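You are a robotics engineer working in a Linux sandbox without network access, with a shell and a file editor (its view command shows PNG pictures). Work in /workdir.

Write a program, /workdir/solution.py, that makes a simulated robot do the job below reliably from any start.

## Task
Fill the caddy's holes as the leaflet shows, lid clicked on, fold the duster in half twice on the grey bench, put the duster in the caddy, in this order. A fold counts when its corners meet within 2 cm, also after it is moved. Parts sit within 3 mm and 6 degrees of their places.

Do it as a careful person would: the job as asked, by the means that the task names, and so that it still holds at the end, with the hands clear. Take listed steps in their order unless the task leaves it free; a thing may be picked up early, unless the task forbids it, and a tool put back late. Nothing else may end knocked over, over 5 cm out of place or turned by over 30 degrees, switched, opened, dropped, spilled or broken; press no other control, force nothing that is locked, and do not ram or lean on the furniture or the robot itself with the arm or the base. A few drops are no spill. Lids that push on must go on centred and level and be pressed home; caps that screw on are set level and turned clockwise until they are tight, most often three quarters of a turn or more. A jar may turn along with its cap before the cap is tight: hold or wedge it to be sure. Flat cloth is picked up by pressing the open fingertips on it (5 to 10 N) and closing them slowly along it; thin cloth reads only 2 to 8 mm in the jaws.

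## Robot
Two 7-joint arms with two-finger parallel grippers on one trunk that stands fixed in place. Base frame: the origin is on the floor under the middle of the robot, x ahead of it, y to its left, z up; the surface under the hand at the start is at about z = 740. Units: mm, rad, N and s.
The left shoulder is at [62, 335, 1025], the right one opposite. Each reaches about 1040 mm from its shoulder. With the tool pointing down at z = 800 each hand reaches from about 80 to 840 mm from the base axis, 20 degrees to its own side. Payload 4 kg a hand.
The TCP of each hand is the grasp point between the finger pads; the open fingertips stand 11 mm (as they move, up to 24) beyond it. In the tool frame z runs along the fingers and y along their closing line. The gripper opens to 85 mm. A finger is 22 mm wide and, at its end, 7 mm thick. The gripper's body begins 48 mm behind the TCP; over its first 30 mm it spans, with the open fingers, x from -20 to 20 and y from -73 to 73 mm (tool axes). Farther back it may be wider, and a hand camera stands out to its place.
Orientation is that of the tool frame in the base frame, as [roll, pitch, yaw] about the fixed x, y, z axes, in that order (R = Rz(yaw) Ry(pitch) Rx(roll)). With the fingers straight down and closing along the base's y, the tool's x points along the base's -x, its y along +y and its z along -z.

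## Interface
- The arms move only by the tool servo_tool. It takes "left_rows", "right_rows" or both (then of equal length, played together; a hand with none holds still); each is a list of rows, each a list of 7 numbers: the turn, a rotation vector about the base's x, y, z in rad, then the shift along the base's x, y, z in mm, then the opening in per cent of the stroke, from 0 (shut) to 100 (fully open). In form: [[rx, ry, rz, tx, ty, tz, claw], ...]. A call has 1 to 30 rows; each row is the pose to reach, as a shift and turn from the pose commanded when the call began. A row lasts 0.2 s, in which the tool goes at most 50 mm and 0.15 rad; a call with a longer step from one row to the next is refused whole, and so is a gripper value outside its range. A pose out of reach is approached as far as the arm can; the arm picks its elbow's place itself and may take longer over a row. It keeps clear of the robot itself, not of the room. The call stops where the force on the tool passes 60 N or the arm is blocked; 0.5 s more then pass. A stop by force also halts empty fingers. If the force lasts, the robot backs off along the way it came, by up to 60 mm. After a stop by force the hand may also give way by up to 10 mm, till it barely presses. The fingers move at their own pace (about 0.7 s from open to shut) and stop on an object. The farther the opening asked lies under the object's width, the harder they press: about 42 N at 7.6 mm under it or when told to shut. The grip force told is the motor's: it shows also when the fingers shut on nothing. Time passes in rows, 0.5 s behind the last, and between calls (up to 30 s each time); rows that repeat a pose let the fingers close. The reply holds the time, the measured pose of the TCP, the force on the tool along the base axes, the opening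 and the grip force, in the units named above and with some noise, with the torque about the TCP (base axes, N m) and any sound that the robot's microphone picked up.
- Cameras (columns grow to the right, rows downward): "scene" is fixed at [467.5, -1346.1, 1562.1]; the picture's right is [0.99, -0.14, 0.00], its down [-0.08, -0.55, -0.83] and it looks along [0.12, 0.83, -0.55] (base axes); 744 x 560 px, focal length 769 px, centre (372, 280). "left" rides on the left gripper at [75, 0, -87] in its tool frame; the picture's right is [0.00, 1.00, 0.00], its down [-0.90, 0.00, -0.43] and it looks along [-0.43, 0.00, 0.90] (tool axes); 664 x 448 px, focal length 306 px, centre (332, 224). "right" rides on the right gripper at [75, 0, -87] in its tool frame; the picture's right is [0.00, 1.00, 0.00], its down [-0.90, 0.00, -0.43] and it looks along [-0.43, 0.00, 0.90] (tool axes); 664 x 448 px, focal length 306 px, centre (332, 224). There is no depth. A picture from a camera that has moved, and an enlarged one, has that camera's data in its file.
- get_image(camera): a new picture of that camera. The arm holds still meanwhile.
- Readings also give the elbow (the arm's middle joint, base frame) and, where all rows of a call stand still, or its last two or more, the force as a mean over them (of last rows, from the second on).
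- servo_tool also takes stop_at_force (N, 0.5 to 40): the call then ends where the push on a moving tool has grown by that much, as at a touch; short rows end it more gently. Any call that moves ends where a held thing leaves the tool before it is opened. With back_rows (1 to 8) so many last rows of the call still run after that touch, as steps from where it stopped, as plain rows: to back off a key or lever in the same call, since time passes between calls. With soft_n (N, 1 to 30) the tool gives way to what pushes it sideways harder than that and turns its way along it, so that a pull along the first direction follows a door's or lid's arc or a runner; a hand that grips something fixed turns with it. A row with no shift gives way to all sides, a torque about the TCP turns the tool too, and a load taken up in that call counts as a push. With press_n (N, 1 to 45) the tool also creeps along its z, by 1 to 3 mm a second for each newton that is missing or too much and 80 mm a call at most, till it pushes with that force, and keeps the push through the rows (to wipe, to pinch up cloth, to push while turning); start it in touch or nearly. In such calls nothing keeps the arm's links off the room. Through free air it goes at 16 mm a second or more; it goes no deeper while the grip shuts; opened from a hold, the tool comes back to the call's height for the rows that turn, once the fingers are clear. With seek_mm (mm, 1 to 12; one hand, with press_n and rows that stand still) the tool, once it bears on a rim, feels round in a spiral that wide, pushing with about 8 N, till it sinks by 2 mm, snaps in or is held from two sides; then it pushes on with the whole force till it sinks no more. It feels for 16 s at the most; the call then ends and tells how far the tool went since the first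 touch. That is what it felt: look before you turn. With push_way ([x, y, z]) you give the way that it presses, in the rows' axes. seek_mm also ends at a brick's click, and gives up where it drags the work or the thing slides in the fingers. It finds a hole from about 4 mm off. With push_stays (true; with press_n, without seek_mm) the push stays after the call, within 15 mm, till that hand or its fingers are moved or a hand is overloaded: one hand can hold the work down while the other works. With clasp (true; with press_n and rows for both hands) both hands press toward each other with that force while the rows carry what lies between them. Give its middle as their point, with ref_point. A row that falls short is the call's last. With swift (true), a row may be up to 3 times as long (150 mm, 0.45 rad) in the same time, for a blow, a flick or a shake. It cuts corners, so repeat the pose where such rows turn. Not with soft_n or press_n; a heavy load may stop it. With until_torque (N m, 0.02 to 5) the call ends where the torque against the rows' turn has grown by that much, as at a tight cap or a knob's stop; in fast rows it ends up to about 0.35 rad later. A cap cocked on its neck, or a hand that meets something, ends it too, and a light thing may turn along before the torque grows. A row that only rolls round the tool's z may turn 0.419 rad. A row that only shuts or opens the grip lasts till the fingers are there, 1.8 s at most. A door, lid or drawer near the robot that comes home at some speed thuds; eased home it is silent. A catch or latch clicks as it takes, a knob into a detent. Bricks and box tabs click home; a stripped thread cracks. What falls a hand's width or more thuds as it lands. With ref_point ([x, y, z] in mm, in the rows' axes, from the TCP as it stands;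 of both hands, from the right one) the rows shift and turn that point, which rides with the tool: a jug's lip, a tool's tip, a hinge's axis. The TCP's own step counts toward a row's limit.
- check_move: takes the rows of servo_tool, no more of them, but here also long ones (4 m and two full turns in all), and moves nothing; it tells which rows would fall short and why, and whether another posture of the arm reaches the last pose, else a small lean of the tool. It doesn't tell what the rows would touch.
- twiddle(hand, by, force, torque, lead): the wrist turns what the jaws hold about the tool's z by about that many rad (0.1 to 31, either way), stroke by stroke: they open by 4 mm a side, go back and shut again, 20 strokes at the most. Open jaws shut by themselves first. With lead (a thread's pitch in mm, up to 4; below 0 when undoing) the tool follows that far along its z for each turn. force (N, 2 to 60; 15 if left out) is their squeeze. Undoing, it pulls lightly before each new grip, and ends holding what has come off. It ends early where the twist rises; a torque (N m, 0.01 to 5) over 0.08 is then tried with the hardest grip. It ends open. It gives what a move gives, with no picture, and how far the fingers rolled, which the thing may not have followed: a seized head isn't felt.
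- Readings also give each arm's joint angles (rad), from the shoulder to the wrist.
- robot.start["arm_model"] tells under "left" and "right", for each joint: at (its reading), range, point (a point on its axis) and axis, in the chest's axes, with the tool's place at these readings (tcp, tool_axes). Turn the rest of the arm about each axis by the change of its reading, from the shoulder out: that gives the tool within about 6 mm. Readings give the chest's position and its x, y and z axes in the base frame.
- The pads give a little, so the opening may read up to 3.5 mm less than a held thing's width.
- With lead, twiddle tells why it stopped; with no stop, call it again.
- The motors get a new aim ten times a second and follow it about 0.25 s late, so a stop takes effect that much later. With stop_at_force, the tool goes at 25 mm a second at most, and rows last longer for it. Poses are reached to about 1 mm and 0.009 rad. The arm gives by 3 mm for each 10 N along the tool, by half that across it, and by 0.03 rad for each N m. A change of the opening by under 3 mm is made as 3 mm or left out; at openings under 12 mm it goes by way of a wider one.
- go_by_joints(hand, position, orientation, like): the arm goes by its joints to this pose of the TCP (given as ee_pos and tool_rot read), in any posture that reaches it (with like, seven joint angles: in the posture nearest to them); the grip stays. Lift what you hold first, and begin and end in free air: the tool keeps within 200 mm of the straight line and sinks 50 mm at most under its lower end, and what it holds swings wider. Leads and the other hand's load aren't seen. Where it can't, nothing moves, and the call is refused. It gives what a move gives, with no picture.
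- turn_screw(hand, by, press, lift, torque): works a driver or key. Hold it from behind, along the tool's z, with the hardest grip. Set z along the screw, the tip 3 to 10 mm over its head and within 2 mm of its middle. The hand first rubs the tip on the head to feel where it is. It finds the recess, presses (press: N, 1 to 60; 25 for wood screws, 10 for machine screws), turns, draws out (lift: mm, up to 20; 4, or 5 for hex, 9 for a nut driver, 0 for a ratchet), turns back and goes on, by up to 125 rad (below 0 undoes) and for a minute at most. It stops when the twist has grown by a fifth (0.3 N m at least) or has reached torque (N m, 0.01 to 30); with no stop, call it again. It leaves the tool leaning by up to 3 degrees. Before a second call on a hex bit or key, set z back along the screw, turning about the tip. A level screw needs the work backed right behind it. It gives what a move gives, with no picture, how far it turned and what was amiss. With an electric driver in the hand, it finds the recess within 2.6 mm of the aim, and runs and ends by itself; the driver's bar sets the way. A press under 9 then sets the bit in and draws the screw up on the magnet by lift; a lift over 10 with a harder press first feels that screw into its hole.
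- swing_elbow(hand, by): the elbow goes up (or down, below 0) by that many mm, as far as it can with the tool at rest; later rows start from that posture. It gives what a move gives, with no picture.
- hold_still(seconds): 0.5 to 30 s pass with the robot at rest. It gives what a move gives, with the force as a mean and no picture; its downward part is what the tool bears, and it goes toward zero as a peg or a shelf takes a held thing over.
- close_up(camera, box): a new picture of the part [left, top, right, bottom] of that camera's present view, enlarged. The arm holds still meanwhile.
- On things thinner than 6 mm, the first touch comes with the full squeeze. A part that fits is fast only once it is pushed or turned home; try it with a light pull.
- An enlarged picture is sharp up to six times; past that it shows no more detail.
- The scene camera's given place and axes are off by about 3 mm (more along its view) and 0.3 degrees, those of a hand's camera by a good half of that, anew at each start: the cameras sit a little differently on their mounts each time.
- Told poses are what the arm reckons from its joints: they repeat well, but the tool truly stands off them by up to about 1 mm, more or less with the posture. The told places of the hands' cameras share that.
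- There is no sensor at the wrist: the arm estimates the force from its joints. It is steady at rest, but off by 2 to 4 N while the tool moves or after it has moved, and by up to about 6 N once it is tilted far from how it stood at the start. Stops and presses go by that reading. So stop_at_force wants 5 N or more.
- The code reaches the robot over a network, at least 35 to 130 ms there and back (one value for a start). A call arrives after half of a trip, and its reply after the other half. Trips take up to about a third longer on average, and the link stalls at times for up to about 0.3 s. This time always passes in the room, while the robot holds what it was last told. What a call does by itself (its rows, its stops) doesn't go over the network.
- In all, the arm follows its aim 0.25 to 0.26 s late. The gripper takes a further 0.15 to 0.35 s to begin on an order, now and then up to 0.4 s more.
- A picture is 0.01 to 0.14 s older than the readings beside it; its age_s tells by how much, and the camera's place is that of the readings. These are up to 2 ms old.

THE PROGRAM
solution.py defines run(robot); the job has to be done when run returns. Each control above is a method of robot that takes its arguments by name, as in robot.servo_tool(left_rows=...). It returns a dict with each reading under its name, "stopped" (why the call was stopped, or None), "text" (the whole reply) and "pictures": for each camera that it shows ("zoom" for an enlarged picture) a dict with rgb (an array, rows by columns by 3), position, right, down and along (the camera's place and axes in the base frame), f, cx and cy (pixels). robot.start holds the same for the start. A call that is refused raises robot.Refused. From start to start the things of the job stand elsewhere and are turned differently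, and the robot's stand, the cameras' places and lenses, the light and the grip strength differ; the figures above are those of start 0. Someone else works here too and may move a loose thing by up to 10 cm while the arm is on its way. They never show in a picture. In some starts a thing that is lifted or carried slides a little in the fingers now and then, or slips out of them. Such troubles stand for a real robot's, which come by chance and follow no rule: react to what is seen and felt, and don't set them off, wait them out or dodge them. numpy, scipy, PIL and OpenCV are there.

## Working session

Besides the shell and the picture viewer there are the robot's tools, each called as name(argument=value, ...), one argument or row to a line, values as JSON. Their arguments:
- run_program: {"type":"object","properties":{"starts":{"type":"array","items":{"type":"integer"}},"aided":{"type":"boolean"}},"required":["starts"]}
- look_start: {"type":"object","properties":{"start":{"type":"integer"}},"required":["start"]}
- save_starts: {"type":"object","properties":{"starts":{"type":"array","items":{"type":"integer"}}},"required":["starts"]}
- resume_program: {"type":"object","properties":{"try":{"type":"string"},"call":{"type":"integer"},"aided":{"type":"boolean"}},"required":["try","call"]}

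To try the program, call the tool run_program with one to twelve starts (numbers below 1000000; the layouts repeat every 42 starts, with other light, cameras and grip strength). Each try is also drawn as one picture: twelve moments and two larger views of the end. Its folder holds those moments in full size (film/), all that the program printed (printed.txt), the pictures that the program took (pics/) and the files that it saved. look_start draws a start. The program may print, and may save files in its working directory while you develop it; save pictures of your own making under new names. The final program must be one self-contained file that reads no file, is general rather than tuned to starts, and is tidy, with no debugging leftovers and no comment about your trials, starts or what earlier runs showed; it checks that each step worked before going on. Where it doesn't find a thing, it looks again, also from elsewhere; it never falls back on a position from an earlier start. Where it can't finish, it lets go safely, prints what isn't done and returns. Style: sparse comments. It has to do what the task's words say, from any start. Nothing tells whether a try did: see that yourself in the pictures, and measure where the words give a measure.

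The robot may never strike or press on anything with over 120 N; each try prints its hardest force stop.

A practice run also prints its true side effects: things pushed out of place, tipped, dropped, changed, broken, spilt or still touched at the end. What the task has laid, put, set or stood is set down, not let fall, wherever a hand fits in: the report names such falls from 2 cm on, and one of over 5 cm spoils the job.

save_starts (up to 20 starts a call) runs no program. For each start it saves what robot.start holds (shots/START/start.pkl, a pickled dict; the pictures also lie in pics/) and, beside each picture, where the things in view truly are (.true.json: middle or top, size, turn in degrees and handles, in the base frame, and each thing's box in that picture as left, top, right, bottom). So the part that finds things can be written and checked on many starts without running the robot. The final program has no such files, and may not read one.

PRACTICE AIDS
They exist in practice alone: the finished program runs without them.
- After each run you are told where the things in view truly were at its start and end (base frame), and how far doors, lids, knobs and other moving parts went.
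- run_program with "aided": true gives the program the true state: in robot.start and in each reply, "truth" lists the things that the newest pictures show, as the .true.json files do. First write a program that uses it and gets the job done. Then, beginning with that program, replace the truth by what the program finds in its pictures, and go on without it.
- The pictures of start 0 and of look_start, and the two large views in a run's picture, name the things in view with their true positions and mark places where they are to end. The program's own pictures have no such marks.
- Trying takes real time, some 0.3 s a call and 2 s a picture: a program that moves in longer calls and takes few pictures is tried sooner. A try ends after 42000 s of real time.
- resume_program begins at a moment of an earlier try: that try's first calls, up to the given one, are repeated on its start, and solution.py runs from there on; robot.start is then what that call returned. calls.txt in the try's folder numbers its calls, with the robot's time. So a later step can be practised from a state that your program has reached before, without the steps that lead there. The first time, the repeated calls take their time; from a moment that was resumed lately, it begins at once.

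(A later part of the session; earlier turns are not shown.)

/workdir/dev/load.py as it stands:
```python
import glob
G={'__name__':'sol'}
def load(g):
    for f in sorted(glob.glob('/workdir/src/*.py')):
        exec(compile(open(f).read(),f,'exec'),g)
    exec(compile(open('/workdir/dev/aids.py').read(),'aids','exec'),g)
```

```bash
cd /workdir && wc -l src/*.py && cat src/g_brink.py
```

```text
   305 src/a_motion.py
   374 src/b_vision.py
   369 src/c_world.py
   370 src/d_parts.py
    72 src/e_outline.py
   212 src/f_cloth.py
   222 src/g_brink.py
   297 src/h_duster.py
  2221 total
INSET = 14.0
OVERHANG = 22.0
DEPTH = 16.0
FORWARD = np.array([1.0, 0.0])
Lane = collections.namedtuple("Lane", "cost y width tilt upright")


def rolled(axes, angle):
    """A tool orientation with its fingertips swung away from the robot."""
    return turn([0, -angle, 0]) @ axes


class Brink:
    """Work at the bench's front edge, where a finger gets under all layers of the cloth that stands out over it.

    A step is the forward shift and the height of the nearer fingertip from a hand's point, and the hand's tilt.
    """

    def __init__(self, hands):
        self.hands, self.place, self.rig = hands, hands.place, hands.rig
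        bench = self.place.bench
        self.x = bench[0] - BENCH_HALF[0] + bench[1] * bench[2]
        self.upright, self.points = {}, {}
        self.wide, self.narrow = (cheapest(self.lanes(width)) for width in (CLOTH, HALF))
        self.lane = self.narrow

    def sight_rim(self, views):
        """Takes the edge's exact place from the light rim along it."""
        xs, found = self.place.bench[0] - BENCH_HALF[0] + np.arange(-14, 20, 0.25), []
        for view in views:
            pixels = view.project(lattice(xs, np.arange(-200, 260, 10), [BENCH_Z]).reshape(len(xs), -1, 3))
            tones = sample(view.tones, pixels)[:, (sample(view.open, pixels) > 0.9).all(0)]
            if tones.shape[1] > 15:
                light = np.median(tones[..., 0] + tones[..., 2], 1)
                ridge = light[12:-12] - np.maximum(light[:-24], light[24:])
                found += [xs[12 + ridge.argmax()] - 3.5] * bool(ridge.max() > 0.08)
        if len(found) == len(views):
            self.x = np.mean(found)

    def pose(self, hand, step, width=2.0):
        forward, height, tilt = step
        axes = rolled(self.upright[hand], tilt)
        tip = at(self.points[hand] + forward * FORWARD, BENCH_Z + height)
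        return tip + width / 2 * rolled(np.eye(3), tilt)[:, 0] - fingertip(width) * axes[:, 2], axes

    def effort(self, hand, point, upright, step):
        """The cost of a step for a hand that stands so at this point, and the balls that it fills."""
        self.points, self.upright = {hand: np.array(point)}, {hand: upright}
        pose = self.pose(hand, step)
        worst, balls = strain(hand, *pose), placed(hand_balls(70), *pose)
        return 50 * worst if worst > 1.1 else worst ** 4 + max(0, 15 - self.place.clearance(balls)) / 4, balls

    def lanes(self, width):
        """The places along the edge where both hands can take cloth of this width; cameras face inward where they fit."""
        for y, tilt in itertools.product(np.arange(-160, 241, 20), (0.5, 0.45, 0.4, 0.35)):
            room = self.place.room_on_bench(lattice(np.linspace(40, CLOTH - 10, 7), np.linspace(-width, width, 5) / 2) + [self.x, y]).min()
            cost = 12 * (0.5 - tilt) + abs(y) / 300 + (max(0, (35 if width == HALF else 15) - room) / 18) ** 2
            options = {hand: [] for hand in HANDS}
            for hand, wrist in itertools.product(HANDS, np.arange(-176, 600, 12)) if cost < 6 else ():
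                tip = y + (width / 2 - INSET) * SIDE[hand]
                if abs(tip - wrist * SIDE[hand]) < 200:
                    slant = math.asin((tip - wrist * SIDE[hand]) / (WRIST_TO_TCP + fingertip(2)))
                    upright = leaning(SIDE[hand] * math.copysign(math.pi / 2, 200 - width), (0, slant))
                    effort, balls = self.effort(hand, (self.x, tip), upright, (-7, 5, tilt))
                    options[hand] += [(effort + abs(slant) + 5 * slant ** 2, upright, balls)] * bool(effort < 4)
            for left, right in sorted(itertools.product(*options.values()), key=lambda pair: pair[0][0] + pair[1][0]):
                if gap(left[2], right[2]) > 14:
                    yield Lane(cost + left[0] + right[0], y, width, tilt, {"left": left[1], "right": right[1]})
                    break

    def pair_up(self, span=None):
        self.upright, span = self.lane.upright, span or self.lane.width - 2 * INSET
        self.points = {hand: np.array([self.x, self.lane.y + span / 2 * SIDE[hand]]) for hand in HANDS}

    def go(self, *steps, width=0.0, speed=70):
        routes = {hand: [self.pose(hand, step, max(width, 2)) for step in steps] for hand in self.points}
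        self.rig.follow(routes, dict.fromkeys(routes, width), speed)
        if not all(self.rig.is_at(hand, *poses[-1], 12) for hand, poses in routes.items()):
            raise Failed("the hands did not reach their places")

    def easy(self, forward, height, tilt):
        """The step with the tilt nearest to this one that the arms reach with ease."""
        def cost(step):
            return abs(step[2] - tilt) + 2 * max(strain(hand, *self.pose(hand, step)) for hand in self.points) ** 6
        return min(((forward, height, other) for other in np.arange(-0.6, 0.61, 0.05)), key=cost)

    def face_to_face(self):
        """Brings the hands over the wide lane with their elbows out."""
        self.lane = self.wide
        self.pair_up()
        step = self.easy(40, 110, 0.2)
        self.hands.go({hand: (self.pose(hand, step)[0], tool_axes(-SIDE[hand])) for hand in HANDS}, 4)
        self.go(step, width=4, speed=185)
        for hand in HANDS:
            self.rig.unwind(hand, *self.pose(hand, step), plain_posture(hand, *self.pose(hand, step), 0.45))

    @contextlib.contextmanager
    def side_by_side(self):
        """Has the hands over the narrow lane with their wrists bent backward, which lets them tilt both ways there."""
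        rig, self.lane = self.rig, self.narrow
        apart = {hand: (at((430, 230 * SIDE[hand]), 960), leaning(SIDE[hand] * math.pi / 2, 0.15 * FORWARD)) for hand in HANDS}
        self.hands.go({hand: (pos, tool_axes(0.0)) for hand, (pos, _) in apart.items()}, 4)
        try:
            for hand, pose in apart.items():
                rig.unwind(hand, *pose, backhand_posture(hand, *pose, np.interp(self.x, (265, 365), (0.8, 0.55))))
            self.pair_up()
            self.go(self.easy(40, 110, 0.2), width=4, speed=185)
            yield
        finally:
            if rig.claw["left"] == 0:
                with contextlib.suppress(Failed):
                    self.pair_up()
                    self.go(self.easy(60, 120, 0.2), self.easy(200, 30, 0))
                rig.jaws(dict.fromkeys(HANDS, 40), 3)
            rig.follow({hand: [(at(rig.pos(hand), max(rig.pos(hand)[2], 860)), None), pose] for hand, pose in apart.items()})
            for hand, (pos, _) in apart.items():
                rig.unwind(hand, pos, tool_axes(0.0))

    def draw(self, corners, inset, overhang, stretch=0.0):
        """Slides the cloth with the shut fingertips until these corners of it stand out over the edge."""
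        rig, line = self.rig, corners["left"] - corners["right"]
        start = np.array([*np.mean(list(corners.values()), 0), wrap(bearing(line) - math.pi / 2), norm(line)])
        goal = np.array([self.x - overhang, self.lane.y, 0, np.clip(self.lane.width - 4, norm(line), norm(line) + stretch)])

        def poses(frame, height):
            spin, reach = turn(frame[2] * UP), frame[3] / 2 - 16
            return {hand: tip_pose(at(out_of(frame, (inset, reach * SIDE[hand])), BENCH_Z + height),
                                   spin @ turn([-SIDE[hand] * max(0, 62 - reach) / 335, 0, 0]) @ rolled(axes, 0.15))
                    for hand, axes in self.lane.upright.items()}
        rig.follow({hand: [(at(rig.pos(hand), max(rig.pos(hand)[2], pos[2])), None), (pos, axes)]
                    for hand, (pos, axes) in poses(start, 45).items()}, dict.fromkeys(HANDS, 4))
        for height, speed in ((12, 80), (4, 14)):
            rig.follow({hand: [pose] for hand, pose in poses(start, height).items()}, speed=speed)
        rig.jaws(dict.fromkeys(HANDS, 4), **LIGHT_PRESS)
        sunk = {hand: rig.pos(hand)[2] - pos[2] for hand, (pos, _) in poses(start, 4).items()}
        rows = [poses(start + t * (goal - start), 4) for t in [*eased(3 + int(norm((goal - start) * [1, 1, 250, 1]) / 9)), 1]]
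        rig.play({hand: [(row[hand][0] + sunk[hand] * UP, row[hand][1], 4) for row in rows] for hand in HANDS}, **LIGHT_PRESS)
        self.hands.lift(HANDS, 40)

    def crease(self, edge):
        """Presses a folded edge flat."""
        self.pair_up()
        for aside in (-16, 5, 26):
            self.points = {hand: out_of(edge, (-10, -aside - 61 * SIDE[hand])) for hand in HANDS}
            self.go((0, 40, 0.1), width=4, speed=185)
            self.go(*[(0, height, 0.1) for height in (8, 0, 0, 40)], width=4, speed=80)

    def sight(self, hand, point, z, radius=70):
        return Outline([self.rig.peer(hand, at(point, z), radius)], point[:2], z, 300)

    def scoop(self, depth, rise, droop, tilt):
        """Raises the overhanging edge at the hands' points with the nearer fingers and shuts the others on it."""
        width = min(STROKE, (depth + droop + 4) / math.sin(tilt))
        forward, low = depth * math.sin(tilt), -depth * math.cos(tilt)
        self.go((forward - 22, 25, tilt), (forward - 14, low - droop / 2, tilt), (forward - 2, low - droop, tilt), width=width)
        rows = [((forward + max(h, 0) ** 2 / 150 + min(h, 15) / 8, low + h, tilt), width, width) for h in np.linspace(-droop, rise, 12)]
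        (forward, height, _), count = rows[-1][0], int(width / 3.3)
        for row in range(count + 3):
            asked, now = np.interp((row + 1, row - 0.5), (0, count), (width, 0))
            rows.append(((forward + max(0, 5 - now / 2), height + max(0, 3 - now / 4), tilt), max(now, 2), asked))
        for some in (rows[:12], rows[12:]):
            self.rig.play({hand: [(*self.pose(hand, step, now), asked) for step, now, asked in some] for hand in self.points})
        if max(map(self.rig.width, self.points)) > 8:
            self.rig.jaws(dict.fromkeys(self.points, 0), 4)
        widths = list(map(self.rig.width, self.points))
        note("scooped", widths)
        if min(widths) < 0.5 or max(widths) > 8:
            self.go((forward + 12, height + 6, tilt), width=30)
            self.go((-10, height - 6, tilt), (-20, height + 30, tilt), width=width)
            raise Failed("the duster's edge did not come into the jaws")

    def take_edge(self, corners):
        """Draws two corners of the cloth out over the edge and takes them by their faces."""
        lane = self.lane
        for _ in range(3):
            self.draw(corners, 50, OVERHANG, 30)
            cnote(self, "drawn")
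            self.pair_up()
            self.go((-15 - OVERHANG, 25, lane.tilt), width=70, speed=120)
            near = corners_of(np.array([self.x - OVERHANG, lane.y, math.pi]), lane.width)
            corners = {hand: self.sight(hand, corner, BENCH_Z - 3).corner(corner, 40) for hand, corner in zip(HANDS, near)}
            note("near", self.x, *corners.values())
            if all(abs(self.x - OVERHANG - x) < 7 for x, _ in corners.values()):
                break
        else:
            raise Failed("the duster does not stand out over the edge")
        self.points = {hand: corner - [0, INSET * SIDE[hand]] for hand, corner in corners.items()}
        self.scoop(DEPTH, 17, 14, lane.tilt)
        self.pair_up(self.points["left"][1] - self.points["right"][1])
        self.go((-5, 80, 0.3), (-20, 180, 0.05), (30, 155, 0), speed=90)
        self.hands.check_hold(HANDS)
        cnote(self, "high")

    def lay_on(self, length, leader):
        """Lays the held end of a strip on its other end, the leading hand's corner most exactly."""
        span, far = self.points["left"][1] - self.points["right"][1], np.array([self.x + length - 140, self.lane.y, 0])
        corners = {hand: self.sight(hand, corner, CLOTH_Z, 90).corner(corner, 55) for hand, corner in zip(HANDS[::-1], corners_of(far, HALF))}
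        note("far", *corners.values())
        side = corners[leader][1] - INSET * SIDE[leader]
        self.points = {hand: np.array([corners[hand][0] - DEPTH - 13, side + (hand != leader) * span * SIDE[hand]]) for hand in HANDS}
        tilt = self.easy(25, 40, -0.6)[2]
        self.go(self.easy(-65, 110, -0.3), (-20, 55, tilt), (0, 20, tilt))
        dev_held(self.hands)
        self.hands.release(HANDS, FORWARD, DEPTH)

    def take_spine(self, hand, slant, depth):
        """Takes the overhanging fold of the packet by its middle and lifts it until it hangs."""
        self.upright = {hand: leaning(-SIDE[hand] * math.pi / 2, (0, slant))}
        self.points = {hand: np.array([self.x - OVERHANG, self.narrow.y])}
        high = self.pose(hand, (30, 150, 0.5), STROKE)
        self.place.park(OTHER[hand])
        self.rig.unwind(hand, *high, plain_posture(hand, *high, 0.3))
        self.go((-15, 35, 0.5), width=STROKE, speed=120)
        edge = self.sight(hand, self.points[hand] + 20 * FORWARD, CLOTH_Z + 1, 90).points
        edge = edge[np.abs(edge[:, 1] - self.narrow.y) < 11, 0]
        if not len(edge) or abs(edge.min() - self.x + 30) > 14:
            raise Failed("the duster does not stand out over the edge")
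        self.points[hand][0] = edge.min()
        self.scoop(depth, 52, 10, 0.5)
        self.points[hand][0] = self.x
        self.go((25, 80, 0.3), self.easy(80, 150, 0.1), self.easy(100, 225, 0), speed=90)
        self.hands.check_hold([hand])
```

```bash
cd /workdir && cat src/h_duster.py
```

```text
DRAG = 65.0
OPENING = 62.0
SPINE_DEPTH = 26.0
Pass = collections.namedtuple("Pass", "cost spots start goal")


class Duster:
    """Spreads the duster, folds it and puts it away. An edge is a frame whose yaw points off the cloth."""

    def __init__(self, place):
        self.place, self.rig, self.hands = place, place.rig, Hands(place)
        self.middle = place.heap.mean(0) if len(place.heap) else place.bench[:2] - [150, 0]
        place.heap = place.heap[:0]
        self.folds = 0
        self.tried, self.released, self.balked = [], [], []
        self.hold, self.length, self.open_side = {}, CLOTH, None
        self.brink = Brink(self.hands)
        self.square = np.array([max(self.brink.x + 30, 290) + HALF, self.brink.wide.y, 0.0])

    def lookout(self, hand, point):
        options = []
        for back, height in itertools.product(np.arange(-120, 500, 40), (440, 380)):
            camera = at(point + [-30, 170 * SIDE[hand]], BENCH_Z + height)
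            camera[:2] -= back * unit((camera - SHOULDER[hand])[:2])
            sight = unit(at(point, BENCH_Z) - camera)
            axes = turn(np.cross(-UP, sight)) @ tool_axes(bearing(camera - SHOULDER[hand]) / 2, 0.2)
            pos = camera - axes @ CAMERA_AT
            options.append((abs(back) / 100 - height / 100 + 30 * max(strain(hand, pos, axes) - 0.7, 0), pos, axes))
        return cheapest(options)[1:]

    def seek(self):
        place = self.place
        for middle in [place.bench[:2] + [x, y] for x in (-200, 20) for y in (0, 380, -380)]:
            with contextlib.suppress(Failed):
                return Outline([place.overlook(middle)], middle)
        raise Failed("the duster was not found")

    def look(self):
        """The duster's outline in two wide views and in two close ones."""
        for _ in range(3):
            aim = self.middle
            self.hands.go({hand: self.lookout(hand, aim) for hand in HANDS}, STROKE)
            try:
                outline = Outline([self.place.picture(hand) for hand in HANDS], aim)
            except Failed:
                outline = self.seek()
            self.middle = outline.middle
            if outline.whole and norm(outline.middle - aim) < 70 or norm(outline.middle - aim) < 20:
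                break
        radius = np.linalg.norm(outline.points - self.middle, axis=1).max() + 15
        z = self.place.ground(self.middle) + CLOTH_Z - BENCH_Z
        close = Outline([self.rig.peer(hand, at(self.middle, z), radius) for hand in HANDS], self.middle, z)
        cnote(self, "LOOK %d area %.2f" % (self.folds, close.area / CLOTH ** 2))
        return outline, close

    def doubt(self, tip):
        return tip.doubt + 0.7 * sum(norm(tip.point - spot) < 55 for spot in self.tried)

    def edge_passes(self, outline):
        """Ways to take the duster by what may be neighbouring corners and lay it out."""
        for first, second in itertools.permutations(outline.tips(), 2):
            chord = norm(second.point - first.point)
            start = at((first.point + second.point) / 2, bearing(second.point - first.point) - math.pi / 2)
            beyond = into(start, outline.points)[0]
            if chord < 160 or beyond.max() > 30 - beyond.min():
                continue
            skew = abs(wrap(first.outward - start[2] + math.pi / 4)) + abs(wrap(second.outward - start[2] - math.pi / 4))
            again = all(any(norm(tip.point - spot) < 80 for spot in self.released) for tip in (first, second))
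            cost = self.doubt(first) + self.doubt(second) + 0.4 * skew + max(0, 280 - chord) / 22 + beyond.max() / 50
            cost += 2.5 * (chord > CLOTH + 15) + 3 * again
            for hands, flip in ((HANDS[::-1], 0), (HANDS, math.pi)):
                yaw = wrap(start[2] + flip)
                spots = {hand: corner_spot(tip, start[2]) for hand, tip in zip(hands, (first, second))}
                if abs(yaw) < 1.9:
                    yield Pass(cost + 0.1 * yaw ** 2, spots, at(start, yaw), ahead(self.square, HALF - 65))

    def choose(self, passes, weight=0.25):
        """The cheapest of these passes that the hands can make, with its plan in place of its spots."""
        best = Pass(math.inf, None, None, None)
        for one in sorted(passes, key=lambda one: one.cost):
            if one.cost < best.cost:
                effort, plan = self.hands.plan(one.spots, {hand: moved(spot, one.start, one.goal) for hand, spot in one.spots.items()})
                balks = sum(norm(one.spots[hand][:2] - spot[:2]) < 45 for hand, spot in self.balked if hand in one.spots)
                best = cheapest([best, one._replace(cost=one.cost + weight * effort + balks, spots=plan)])
        return best

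    def take(self, chosen, slack):
        """Pinches the duster up, drawing the hands together by slack."""
        hands, plan = self.hands, chosen.spots
        if plan is None:
            raise Failed("no hand gets at the duster")
        note("PASS", "".join(h[0] for h in plan), chosen.cost, 0, [tipinfo(self.rig, s[0]) for s in plan.values()], "|", chosen.start, chosen.goal)
        self.balked += [(hand, spot) for hand, (spot, _) in plan.items()]
        hands.go({**PARK, **hands.over(plan, 70)}, hands.opening)
        middle = np.mean([spot[:2] for spot, _ in plan.values()], 0)
        hands.pinch(plan, {hand: slack * unit(middle - spot[:2]) for hand, (spot, _) in plan.items()})
        cnote(self, "lifted")
        self.balked = []
        self.hold = {hand: moved(at(hands.tip(hand), spot[2]), chosen.start, np.zeros(3)) for hand, (spot, _) in plan.items()}

    def stops(self, frame, *steps):
        """The stops for the held edge at these distances ahead of a frame and heights."""
        return [(height, {hand: moved(spot, np.zeros(3), ahead(frame, by)) for hand, spot in self.hold.items()}) for by, height in steps]

    def hoist(self, start, goal, first=1.0):
        top = self.length + 35
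        self.hands.sweep([self.stops(start + t * (goal - start), (0, share * top))[0] for t, share in ((0, first), (0.25, 1), (0.5, 1), (0.75, 1), (1, 1))])

    def set_span(self, span):
        line = self.hold["left"][:2] - self.hold["right"][:2]
        for hand in HANDS:
            self.hold[hand][:2] += SIDE[hand] * (span - norm(line)) / 2 * unit(line)

    def lay_out(self, outline):
        """Takes the duster up by its likeliest corners, takes up the slack between them and trails it onto the bench."""
        hands = self.hands
        hands.opening, self.length = OPENING, CLOTH - OPENING - 8
        chosen = self.choose(self.edge_passes(outline))
        if chosen.cost > 17:
            return self.fetch(outline)
        self.tried = self.tried[-3:] + [spot[:2] for spot, _ in chosen.spots.values()]
        self.take(chosen, 6)
        self.tried, self.released = [], []
        first, rest = ahead(chosen.goal, -self.length - DRAG), 0.86 * self.length
        self.hoist(at((chosen.start[:2] + self.middle) / 2, chosen.start[2]), first, 0.6)
        wanted = CLOTH - 48 if outline.area > 0.6 * CLOTH ** 2 and hands.span() < 290 else 340
        if hands.span() < wanted - 5:
            self.set_span(wanted)
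            hands.sweep(self.stops(first, (0, self.length + 35)), 20, stop_at_force=5)
            self.set_span(hands.span() - 8 * bool(self.rig.state["stopped"]))
        note("span", wanted, hands.span())
        hands.sweep(self.stops(chosen.goal, (-self.length - DRAG, self.length + 8), (-rest - 0.3 * DRAG, rest), (-22, 45), (0, 32)), 100)
        self.set_down(chosen.goal)

    def set_down(self, edge):
        self.middle = self.square[:2]
        self.released = [self.hands.tip(hand)[:2] for hand in self.hold]
        self.hands.release(self.hold, way(edge[2]), 10)

    def corner_passes(self, outline):
        for tip, hand, edge, side in itertools.product(outline.tips(), HANDS, (-1, 1), (-1, 1)):
            swing = wrap(self.square[2] + side * math.pi / 2 - tip.outward)
            goal = ahead(at(self.square, tip.outward + swing), HALF - 10)
            cost = self.doubt(tip) + 0.1 * swing ** 2 + max(0, 50 - self.place.room_on_bench(ahead(goal, -380))) / 40
            yield Pass(cost, {hand: corner_spot(tip, tip.outward + edge)}, at(tip.point - 42 * way(tip.outward), tip.outward), goal)

    def fetch(self, outline):
        """Lifts the duster by one corner and trails it to where both hands get at it."""
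        self.hands.opening, self.length = OPENING, 380.0
        chosen = self.choose(self.corner_passes(outline))
        self.take(chosen, 0)
        self.tried = []
        self.hoist(at((chosen.start[:2] + self.middle) / 2, chosen.start[2]), ahead(chosen.goal, -330))
        self.hands.sweep(self.stops(chosen.goal, (-320, 340), (-22, 45), (0, 32)), 100)
        self.set_down(chosen.goal)

    def near_corners(self, outline):
        """The corners of an edge that lies straight and flat along the bench's front, if there is one."""
        for left, right in itertools.permutations(outline.tips(), 2):
            line = left.point - right.point
            skew = abs(wrap(left.outward - bearing(line) - math.pi / 4)) + abs(wrap(right.outward - bearing(line) - 3 * math.pi / 4))
            if abs(wrap(bearing(line) - math.pi / 2)) < 0.35 and abs(norm(line) - CLOTH + 5) < 16 and skew < 0.6:
                note("near edge", norm(line), left.doubt, right.doubt, skew, tipinfo(self.rig, left.point), tipinfo(self.rig, right.point))
                if max(left.doubt, right.doubt) < 2.2 and norm((left.point + right.point) / 2 - ahead(self.square, -HALF)[:2]) < 120:
                    return {"left": left.point, "right": right.point}
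        return None

    def side_edges(self):
        """Places for the open edge of the doubled duster that leave one end of it to the bench's front, with their costs."""
        brink = self.brink
        for back, aside, yaw, side, flip in itertools.product((15, 60), (-60, 0, 60, 120), (-0.25, 0, 0.25), (1, -1), (1, -1)):
            strip = ahead(np.array([brink.x + back + 100 * abs(yaw), brink.narrow.y + aside, yaw]), HALF)
            edge = ahead(strip + [0, 0, side * math.pi / 2], HALF / 2)
            held = at(edge, yaw + flip * side * math.pi / 2)
            room = self.place.room_on_bench(out_of(edge, lattice(np.linspace(-HALF, 65, 4), np.linspace(-HALF, HALF, 5)))).min()
            cost = back / 200 + abs(aside) / 200 + 3 * abs(yaw) + (max(0, 14 - room) / 14) ** 2
            for height, spots in self.stops(held, (55 * flip, self.length + 10), (-190 * flip, 180), (0, 20)) if cost < 4 else ():
                poses = {hand: carrying(hand, spot, height) for hand, spot in spots.items()}
                cost += sum(effort / 2 + max(0, 10 - self.place.clearance(posed_arm(hand, *pose, 26))) / 4 for hand, (effort, pose) in poses.items())
            yield cost + 9 * (room < -14), edge, held, flip

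    def fold(self, corners):
        """Hangs the duster by its near corners, trails the lower half onto the bench and lays the held corners on the others."""
        hands, brink = self.hands, self.brink
        brink.face_to_face()
        self.middle, self.released = np.array([brink.x + 130, brink.wide.y]), []
        brink.take_edge(corners)
        start, self.length = at((hands.tip("left") + hands.tip("right")) / 2, 0), CLOTH - DEPTH
        self.hold = {hand: np.array([0, hands.span() / 2, -math.pi / 2]) * SIDE[hand] for hand in HANDS}
        cost, edge, held, flip = cheapest(self.side_edges())
        note("X fold", cost, edge, flip)
        self.hoist(ahead(start, 60), ahead(held, 55 * flip))
        cnote(self, "hang")
        steps = (55, self.length + 10), (25, self.length - 40), (-130, 200), (-182, 180), (-135, 155)
        hands.sweep(self.stops(held, *[(by * flip, height) for by, height in steps]), 90)
        self.middle, forward = ahead(edge, -HALF / 2)[:2], way(edge[2])
        cnote(self, "trailed")
        ends = [brink.sight(hand, corner, CLOTH_Z, 90).corner(corner, 60) for hand, corner in zip(HANDS[::-flip], corners_of(edge, CLOTH))]
        note("far", *ends, norm(ends[1] - ends[0]))
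        held = at(np.mean(ends, 0), held[2] + wrap(bearing(ends[1] - ends[0]) - math.pi / 2 - edge[2]))
        hands.sweep(self.stops(held, *[((by - DEPTH - 13) * flip, height) for by, height in ((-50, 100), (-20, 55), (0, 20))]), 70, -0.55 * forward)
        self.folds, self.open_side = 1, "left" if forward[1] > 0 else "right"
        dev_held(hands)
        hands.release(HANDS, forward, DEPTH)

    def fold_again(self, corners, length):
        with self.brink.side_by_side():
            self.middle = np.array([self.brink.x + 110, self.brink.narrow.y])
            self.brink.take_edge(corners)
            self.brink.lay_on(length, self.open_side)
            self.folds = 2

    def tray_routes(self):
        """Ways to trail the hanging packet over a wall into the tray, as (cost, hand, slant, direction, poses)."""
        brink, tray, length = self.brink, out_of(self.place.caddy, TRAY_MIDDLE), HALF - 6 - SPINE_DEPTH
        steps = [(-130, length + 95, 0), (-130, length + 12, 0), (-95, length - 2, 0), (-40, length - 45, -0.1),
                 (25, 50, -0.4), (76 - SPINE_DEPTH, 22, -0.5)]
        for hand, slant in itertools.product(HANDS, np.arange(-0.4, 0.41, 0.1)):
            upright = leaning(-SIDE[hand] * math.pi / 2, (0, slant))
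            first = 2 * brink.effort(hand, (brink.x, brink.narrow.y), upright, (10, 32, 0.5))[0] + 3 * abs(slant)
            for quarter, face in itertools.product((0, 2, 3), (0, math.pi)) if first < 4 else ():
                yaw = self.place.caddy[2] + quarter * math.pi / 2
                cost, poses = first + 0.1 * face, []
                for forward, height, wanted in steps:
                    tip, options = at(tray + forward * way(yaw), CADDY_FLOOR + height), []
                    for tilt in np.arange(-0.5, 0.51, 0.1):
                        axes = turn(yaw * UP) @ rolled(turn(face * UP) @ upright, tilt)
                        pos = tip - fingertip(2) * axes[:, 2]
                        effort = max(strain(hand, pos + at(more * way(yaw), more), axes) for more in (0, 35))
                        options.append((abs(tilt - wanted) + 2 * effort ** 6, pos, axes))
                    more, *pose = cheapest(options)
                    cost += more / 2 + max(0, 12 - self.place.clearance(posed_arm(hand, *pose, 26))) / 3
                    poses.append(tuple(pose))
                hem = out_of(at(tray, yaw), lattice((-160,), (-80, 0, 80), (TRAY_TOP + 10, TRAY_TOP + 150)))
                yield cost + max(0, 15 - self.place.leaflet_distance(hem).min()) / 5, hand, slant, way(yaw), poses

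    def stow(self, packet, length):
        """Takes the folded duster by its last fold and lays it in the tray."""
        place, brink, rig, spine = self.place, self.brink, self.rig, ahead(packet + [0, 0, math.pi], length / 2)
        place.seek_caddy()
        with brink.side_by_side():
            self.middle = np.array([brink.x + 60, brink.narrow.y])
            brink.crease(spine)
            brink.draw({hand: corner[:2] for hand, corner in zip(HANDS, corners_of(ahead(spine, 3), HALF))}, 26, 27)
            cnote(self, "drawn")
        cost, hand, slant, direction, poses = cheapest(self.tray_routes())
        note("X stow", cost, hand, slant, direction, poses[0][1][:2, 1] @ direction)
        brink.take_spine(hand, slant, SPINE_DEPTH)
        self.folds = 0
        cnote(self, "hang")
        zoom_scene(rig, self.hands.tip(hand) - 70 * UP, 110)
        below = (self.hands.tip(hand) + lattice((0,), (-60, 0, 60), (-110, -60, -10)) - rig.pos(hand)) @ rig.axes(hand)
        place.travel(hand, *poses[0], load=np.c_[below, np.full(len(below), 18)])
        self.middle = out_of(place.caddy, TRAY_MIDDLE)
        rig.follow({hand: poses[1:]}, speed=60)
        self.hands.release([hand], direction, SPINE_DEPTH - 10, 14)
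        self.folds = 2
        place.unwind(hand)

    def advance(self):
        """Looks at the duster and takes it one step on, or back if the last one went wrong; tells whether it is put away."""
        wide, close = self.look()
        frame, size = close.box(0.0)
        in_tray = self.place.ground(frame) != BENCH_Z
        if self.folds == 0 and not in_tray:
            corners = self.near_corners(wide)
            dev_neat(self, close, frame, size, bool(corners))
            self.fold(corners) if corners else self.lay_out(wide)
        elif not self.is_neat(close, frame, size):
            closed = [(-1, -1), (1, -1), (-1, 1)][:self.folds + 1]
            self.tried = 2 * [out_of(frame, size / 2 * (u, v * SIDE[self.open_side])) for u, v in closed] * (not in_tray)
            self.folds = 0
            (self.fetch if in_tray else self.lay_out)(wide)
        elif self.folds == 1:
            near = corners_of(ahead(frame + [0, 0, math.pi], size[0] / 2), size[1])
            self.fold_again({hand: close.corner(corner, 60) for hand, corner in zip(HANDS, near)}, size[0])
        elif not in_tray:
            self.stow(frame, size[0])
        else:
            return True
        return False

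    def is_neat(self, outline, frame, size):
        """Whether the duster has the shape that it should have after its folds."""
        wanted = np.array([(CLOTH, CLOTH), (CLOTH, HALF), (HALF, HALF)][self.folds])
        return dev_neat(self, outline, frame, size, np.abs(size - wanted - 2).max() < 16 and outline.area > 0.955 * size.prod())

    def put_away(self):
        for _ in range(40):
            try:
                if self.advance():
                    return
            except (Failed, self.rig.robot.Refused) as trouble:
                print(f"{trouble}; trying again")
                note("TROUBLE", trouble)
                self.hands.let_go(self.square[:2])
        raise Failed("the duster could not be folded and put away")
```

```bash
cd /workdir && cat src/f_cloth.py; cat tmp/m1.py; cat tmp/stub_full.py
```

```text
PRESS = {"press_n": 10, "push_way": [0, 0, -1]}
LIGHT_PRESS = {**PRESS, "press_n": 5}
RNG = __import__('random').Random()


def tip_pose(tip, axes, width=2.0):
    """The pose of a hand whose fingertips are at a point."""
    return tip - fingertip(width) * axes[:, 2] + (8 * abs(axes[2, 0]) + (width / 2 + 6) * abs(axes[2, 1])) * UP, axes


def gap(balls, others):
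    return float((np.linalg.norm(balls[:, None, :3] - others[:, :3], axis=2) - others[:, 3] - balls[:, 3:]).min())


def posed_arm(hand, pos, axes, width, joints=None):
    joints = plain_posture(hand, pos, axes) if joints is None else joints
    return np.r_[placed(hand_balls(width), pos, axes), forearm_balls(hand, joints)]


def moved(spot, start, goal):
    """Where a spot (x, y, yaw) gets to as it rides with a frame from start to goal."""
    return at(out_of(goal, into(start, spot)), spot[2] + goal[2] - start[2])


def ahead(frame, by):
    return frame + at(by * way(frame[2]), 0)


def corners_of(edge, length):
    """The corners at the right and at the left end of an edge."""
    return [at(out_of(edge, (0, side * length / 2)), edge[2] + side * math.pi / 4) for side in (-1, 1)]


def corner_spot(tip, edge):
    """Where to pinch a corner so that the ridge runs along the held edge."""
    side = math.copysign(math.pi / 4, wrap(tip.outward - edge))
    return at(tip.point - 39 * way(tip.outward - side) - 22 * way(tip.outward + side), tip.outward + side)


def carrying(hand, spot, height, tilt=0.0):
    """The cost and the pose of the easy way nearest to a tilt to have the fingertips over a spot (x, y, heading)."""
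    outward = unit(spot[:2] - SHOULDER[hand][:2])
    poses = [(abs(lean), tip_pose(at(spot, BENCH_Z + height), leaning(spot[2], tilt + lean * outward))) for lean in np.arange(-4, 12) / 10]
    return cheapest([(lean + 2 * strain(hand, *pose) ** 6, pose) for lean, pose in poses])


def splay(spots, hand, more):
    """The lean that keeps a hand off the other one."""
    inward = spots.get(OTHER[hand], spots[hand])[:2] - spots[hand][:2]
    return unit(inward) * max(0.0, 240 - norm(inward)) / 420 + more * unit(unit(inward) - [0, SIDE[hand]])


class Hands:
    """Pinches cloth up, carries it and lets it go. A spot is x, y and the heading of a hand."""

    def __init__(self, place):
        self.place, self.rig = place, place.rig
        self.opening = 60.0

    def tip(self, hand):
        return self.rig.pos(hand) + fingertip(self.rig.width(hand)) * self.rig.axes(hand)[:, 2]

    def fault(self, routes, width):
        """By how much the arms would miss their room or their reach on these routes."""
        rig, tracks = self.rig, {hand: [] for hand in routes}
        for legs in zip(*(rig.legs(hand, goals) for hand, goals in routes.items())):
            count = max(2 + int(length / 35 + angle / 0.25) for _, length, angle in legs)
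            for hand, (pose, _, _) in zip(routes, legs):
                tracks[hand] += map(pose, np.linspace(0, 1, count)[1:])
        arms, worst = {hand: itertools.repeat(self.place.arm_balls(hand)) for hand in HANDS}, 0.0
        for hand, poses in tracks.items():
            postures = rehearse(hand, rig.joints(hand), poses)
            arms[hand] = [posed_arm(hand, *pose, width, joints) for pose, joints in zip(poses, postures)]
            worst = max(worst, 2 - self.place.clearance(np.concatenate(arms[hand])), 60 * (max(map(joint_strain, postures)) - 1.3))
            worst > 0 and note("FAULT", hand, self.place.clearance(np.concatenate(arms[hand])), max(postures, key=joint_strain), int(np.argmax(list(map(joint_strain, postures)))), len(postures))
        min(map(gap, arms["left"], arms["right"])) < 12 and note("FAULT gap", min(map(gap, arms["left"], arms["right"])), np.argmin(list(map(gap, arms["left"], arms["right"]))), len(poses))
        return max(worst, 12 - min(map(gap, arms["left"], arms["right"])))

    def approaches(self, poses):
        """Routes for both hands to their poses: straight, or with one hand coming in last from its own side."""
        yield {hand: [pose] for hand, pose in poses.items()}
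        for share, late in itertools.product((0.3, 0.7), HANDS):
            pos, axes = poses[late]
            aside = pos + share * (PARK[late][0] - pos)
            swing = wrap(bearing(aside - SHOULDER[late]) - bearing(pos - SHOULDER[late]))
            yield {late: [(aside, turn(swing * UP) @ axes), poses[late]], OTHER[late]: [poses[OTHER[late]]] * 2}

    def go(self, poses, claw):
        """Brings both empty hands to their poses."""
        rig = self.rig
        for allowed in (0, 6):
            for hand in HANDS:
                self.place.straighten(hand, 25 - 3 * allowed)
            routes = next((one for one in self.approaches(poses) if self.fault(one, claw) <= allowed), None)
            if routes:
                rig.follow(routes, dict.fromkeys(HANDS, claw))
                if all(rig.is_at(hand, *poses[hand]) for hand in HANDS):
                    return
            self.withdraw()
        raise Failed("the hands did not reach their places")

    def withdraw(self):
        """Takes the hands away from each other and parks them."""
        for hand in sorted(HANDS, key=lambda hand: self.fault({hand: [PARK[hand]]}, STROKE)):
            route = {hand: [(0.6 * self.rig.pos(hand) + 0.4 * PARK[hand][0], None)]}
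            if self.fault(route, self.rig.width(hand)) <= 8:
                self.rig.follow(route)
            self.place.park(hand)

    def stances(self, hand, spot, heading):
        """The ways to set a hand's fingertips on a spot, as (cost, axes, balls)."""
        found = []
        for pitch in (0, 0.1, -0.1, 0.2, -0.2, 0.4, -0.4, 0.6, -0.6, 0.8):
            pos, axes = tip_pose(at(spot, BENCH_Z), leaning(heading, pitch * way(spot[2])), self.opening)
            effort = max(strain(hand, pos, axes), strain(hand, pos + 70 * UP, axes))
            if effort < 1:
                balls = posed_arm(hand, pos, axes, self.opening)
                room = self.place.clearance(balls)
                balls[-4:, 3] += (15, 28, 35, 35)  # the elbow may sag
                if room > 4:
                    found.append((1.5 * effort ** 2 + max(2 * pitch, -5 * pitch) + max(0, 15 - room) / 6, axes, balls))
        return found

    def plan(self, spots, ends):
        """The cost and the (spot, axes) of the best pinches at these spots, or half a turn from them, that can be taken to the ends."""
        choices = []
        for hand, spot in spots.items():
            choices.append([])
            for swing in ([0, 0, 0], [0, 0, math.pi]):
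                roll = wrap(spot[2] + swing[2] - bearing(spot[:2] - SHOULDER[hand][:2]))
                last = roll + ends[hand][2] - spot[2] - wrap(bearing(ends[hand] - SHOULDER[hand]) - bearing(spot - SHOULDER[hand]))
                stances = self.stances(hand, spot, spot[2] + swing[2]) if abs(last) < 2.3 else []
                later = carrying(hand, ends[hand] + swing, 0)[0] if stances else math.inf
                if later < 2.5:
                    choices[-1] += [(cost + later + 0.2 * (abs(roll) + abs(last)), spot + swing, *rest) for cost, *rest in stances]
        for chosen in sorted(itertools.product(*choices), key=lambda some: sum(option[0] for option in some)):
            if len(chosen) == 1 or gap(chosen[0][3], chosen[1][3]) > 18:
                return sum(option[0] for option in chosen), {hand: option[1:3] for hand, option in zip(spots, chosen)}
        return math.inf, None

    def over(self, plan, height):
        return {hand: tip_pose(at(spot, BENCH_Z + height), axes, self.opening) for hand, (spot, axes) in plan.items()}

    def stroke(self, shifts, opening, rows, **options):
        """Moves the fingertips evenly along the bench while the jaws go to an opening."""
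        rig = self.rig
        rig.play({hand: [(rig.pos(hand) + t * at(shift, 0), rig.axes(hand), rig.claw[hand] + t * (opening - rig.claw[hand]))
                         for t in np.minimum(np.arange(1, rows + 2) / rows, 1)] for hand, shift in shifts.items()}, **options)

    def lift(self, hands, by=70, speed=120):
        self.rig.follow({hand: [(self.rig.pos(hand) + by * UP, None)] for hand in hands}, speed=speed)

    def pinch(self, plan, shifts):
        """Presses the open fingertips on their spots, shuts them along the bench and lifts what they have gathered."""
        rig = self.rig
        for height, speed in ((7, 80), (1, 14)):
            rig.follow({hand: [pose] for hand, pose in self.over(plan, height).items()}, speed=speed)
        rig.jaws(dict.fromkeys(plan, self.opening), 1, **PRESS)
        self.stroke(shifts, 0, 11, **PRESS)
        for _ in range(2):
            stuck = {hand: rig.width(hand) for hand in plan if rig.width(hand) > 20}
            if stuck:
                rig.claw.update(stuck)
                rig.jaws(dict.fromkeys(stuck, 0), 7, **PRESS)
        before = [rig.width(h) for h in plan]
        self.lift(plan, 40, 60)
        note("pinched", before, [rig.width(h) for h in plan], [round(float(rig.axes(h)[2, 0]), 1) for h in plan])
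        self.check_hold(plan)

    def check_hold(self, hands):
        if min(map(self.rig.width, hands)) < 0.5:
            raise Failed("the duster is not in the jaws")

    def sweep(self, stops, speed=130, tilt=0.0, **options):
        """Carries the cloth through stops, each a height and the spots of the holding hands."""
        for more in (0, 0.15, 0.3, 0.5):
            routes = {hand: [carrying(hand, spots[hand], height, tilt + splay(spots, hand, more))[1] for height, spots in stops]
                      for hand in stops[0][1]}
            if self.fault(routes, 2) <= 10 * more:
                break
        else:
            raise Failed("the arms have no room to carry the duster")
        self.rig.follow(routes, speed=speed, **options)
        self.check_hold(routes)
        if not options and not all(self.rig.is_at(hand, *poses[-1], 12) for hand, poses in routes.items()):
            raise Failed("the hands did not reach their places")

    def release(self, hands, direction, depth, rise=4):
        """Lets a held edge slide off the leading fingers and wipes it down with the others."""
        steps = (0, 0), (0, 0), (0, 1), (3, 4), (depth + 15, rise), (depth + 20, 80)
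        routes = {hand: [(self.rig.pos(hand) + at(forward * direction, up), None) for forward, up in steps] for hand in hands}
        self.rig.follow(routes, dict.fromkeys(hands, 26), 40)

    def span(self):
        return norm(self.tip("left") - self.tip("right"))

    def let_go(self, middle):
        """Sets down whatever the hands hold of the duster round a place."""
        rig = self.rig
        shut = [hand for hand in HANDS if rig.claw[hand] < 5]
        full = [hand for hand in shut if rig.width(hand) > 0.5]
        held = np.mean([self.tip(hand) for hand in full], 0) if full else at(middle, BENCH_Z)
        if held[2] > BENCH_Z + 60:
            for share, height in ((1, 25), (0.6, 60), (0.3, 60), (1, 200)):
                spots = {hand: at(self.tip(hand)[:2] + share * (middle - held[:2]), split_axes(rig.axes(hand))[0]) for hand in shut}
                routes = {hand: [carrying(hand, spots[hand], h)[1] for h in (held[2] - BENCH_Z, height)] for hand in shut}
                if self.fault(routes, 50) <= 8:
                    rig.follow(routes, speed=120)
                    break
        if shut:
            rig.jaws(dict.fromkeys(shut, 50), 3)
        rig.follow({hand: [(at(rig.pos(hand), max(rig.pos(hand)[2], 870)), None)] for hand in HANDS})
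import sys; sys.path.insert(0,'/workdir/dev')
from mock import *
import time
env.dev_held=lambda *a:None
class FO:
    def __init__(s,p): s.points=np.array([p[:2]-[25,0]])
    def corner(s,c,w): return c[:2]
def one(s):
    t0=time.time(); p,d=setup(s); stage='lay'; t1=time.time()-t0; b=d.brink; r=p.rig.robot; W=[]
    b.sight=lambda h,p,*a:FO(p)
    def nx(): W.append(r.worst); r.worst=0; d.hands.go({hand: d.lookout(hand, d.middle) for hand in HANDS}, STROKE)
    try:
        o=outline_of(rect(d.square,156,156)); d.middle=d.square[:2]; nx(); d.lay_out(o); stage='fold1'; nx()
        d.fold(d.near_corners(o)); stage='fold2'; nx()
        d.fold_again({h:d.middle+[-156,78*SIDE[h]] for h in HANDS},312); stage='stow'; nx()
        d.stow(np.array([b.x+100,b.narrow.y,0]),156); stage='ok'; nx()
    except Failed as e: stage+=' '+str(e)+' '+' | '.join([l for l in LOG if 'FAULT' in l or 'ROUTE' in l][-2:])
    X=[l[7:] for l in LOG if l.startswith('X')][:1]
    L=lambda l:'%.1f y%d t%.2f s%s'%(l.cost,l.y,l.tilt,','.join('%.2f'%a[1,2] for a in l.upright.values()))
    return '%d E%d W %s N %s %s %s w%s %.0fs'%(s,b.x,L(b.wide),L(b.narrow),X,stage,np.array(W[1:]),t1)+''.join('@  '+l for l in LOG if l.startswith('HARD') and len(sys.argv)>1)
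if __name__=='__main__':
    import multiprocessing as mp
    for r in mp.Pool(2).imap(one,[int(a) for a in sys.argv[1:]] or range(42)): print('\n'.join(' '.join(l.split())[:260] for l in r.split('@')))
import os; os.environ['OPENBLAS_NUM_THREADS']='1'
import sys; sys.path.insert(0,'/workdir/dev')
import load; load.load(globals())
def run(robot):
    place=restore(robot) if robot.start['clock']>1 else None
    if place is None:
        place=Workplace(Rig(robot)); place.extra=None
        place.find_parts(place.survey())
        f=Filler(place)
        for n in PARTS:
            try: f.fit(n)
            except Failed as e: note('FAILED',e)
        for h in HANDS: place.park(h)
        checkpoint(place,'filled')
    d=Duster(place); d.__dict__.update(place.extra or {})
    try: d.put_away()
    except Enough: pass
```

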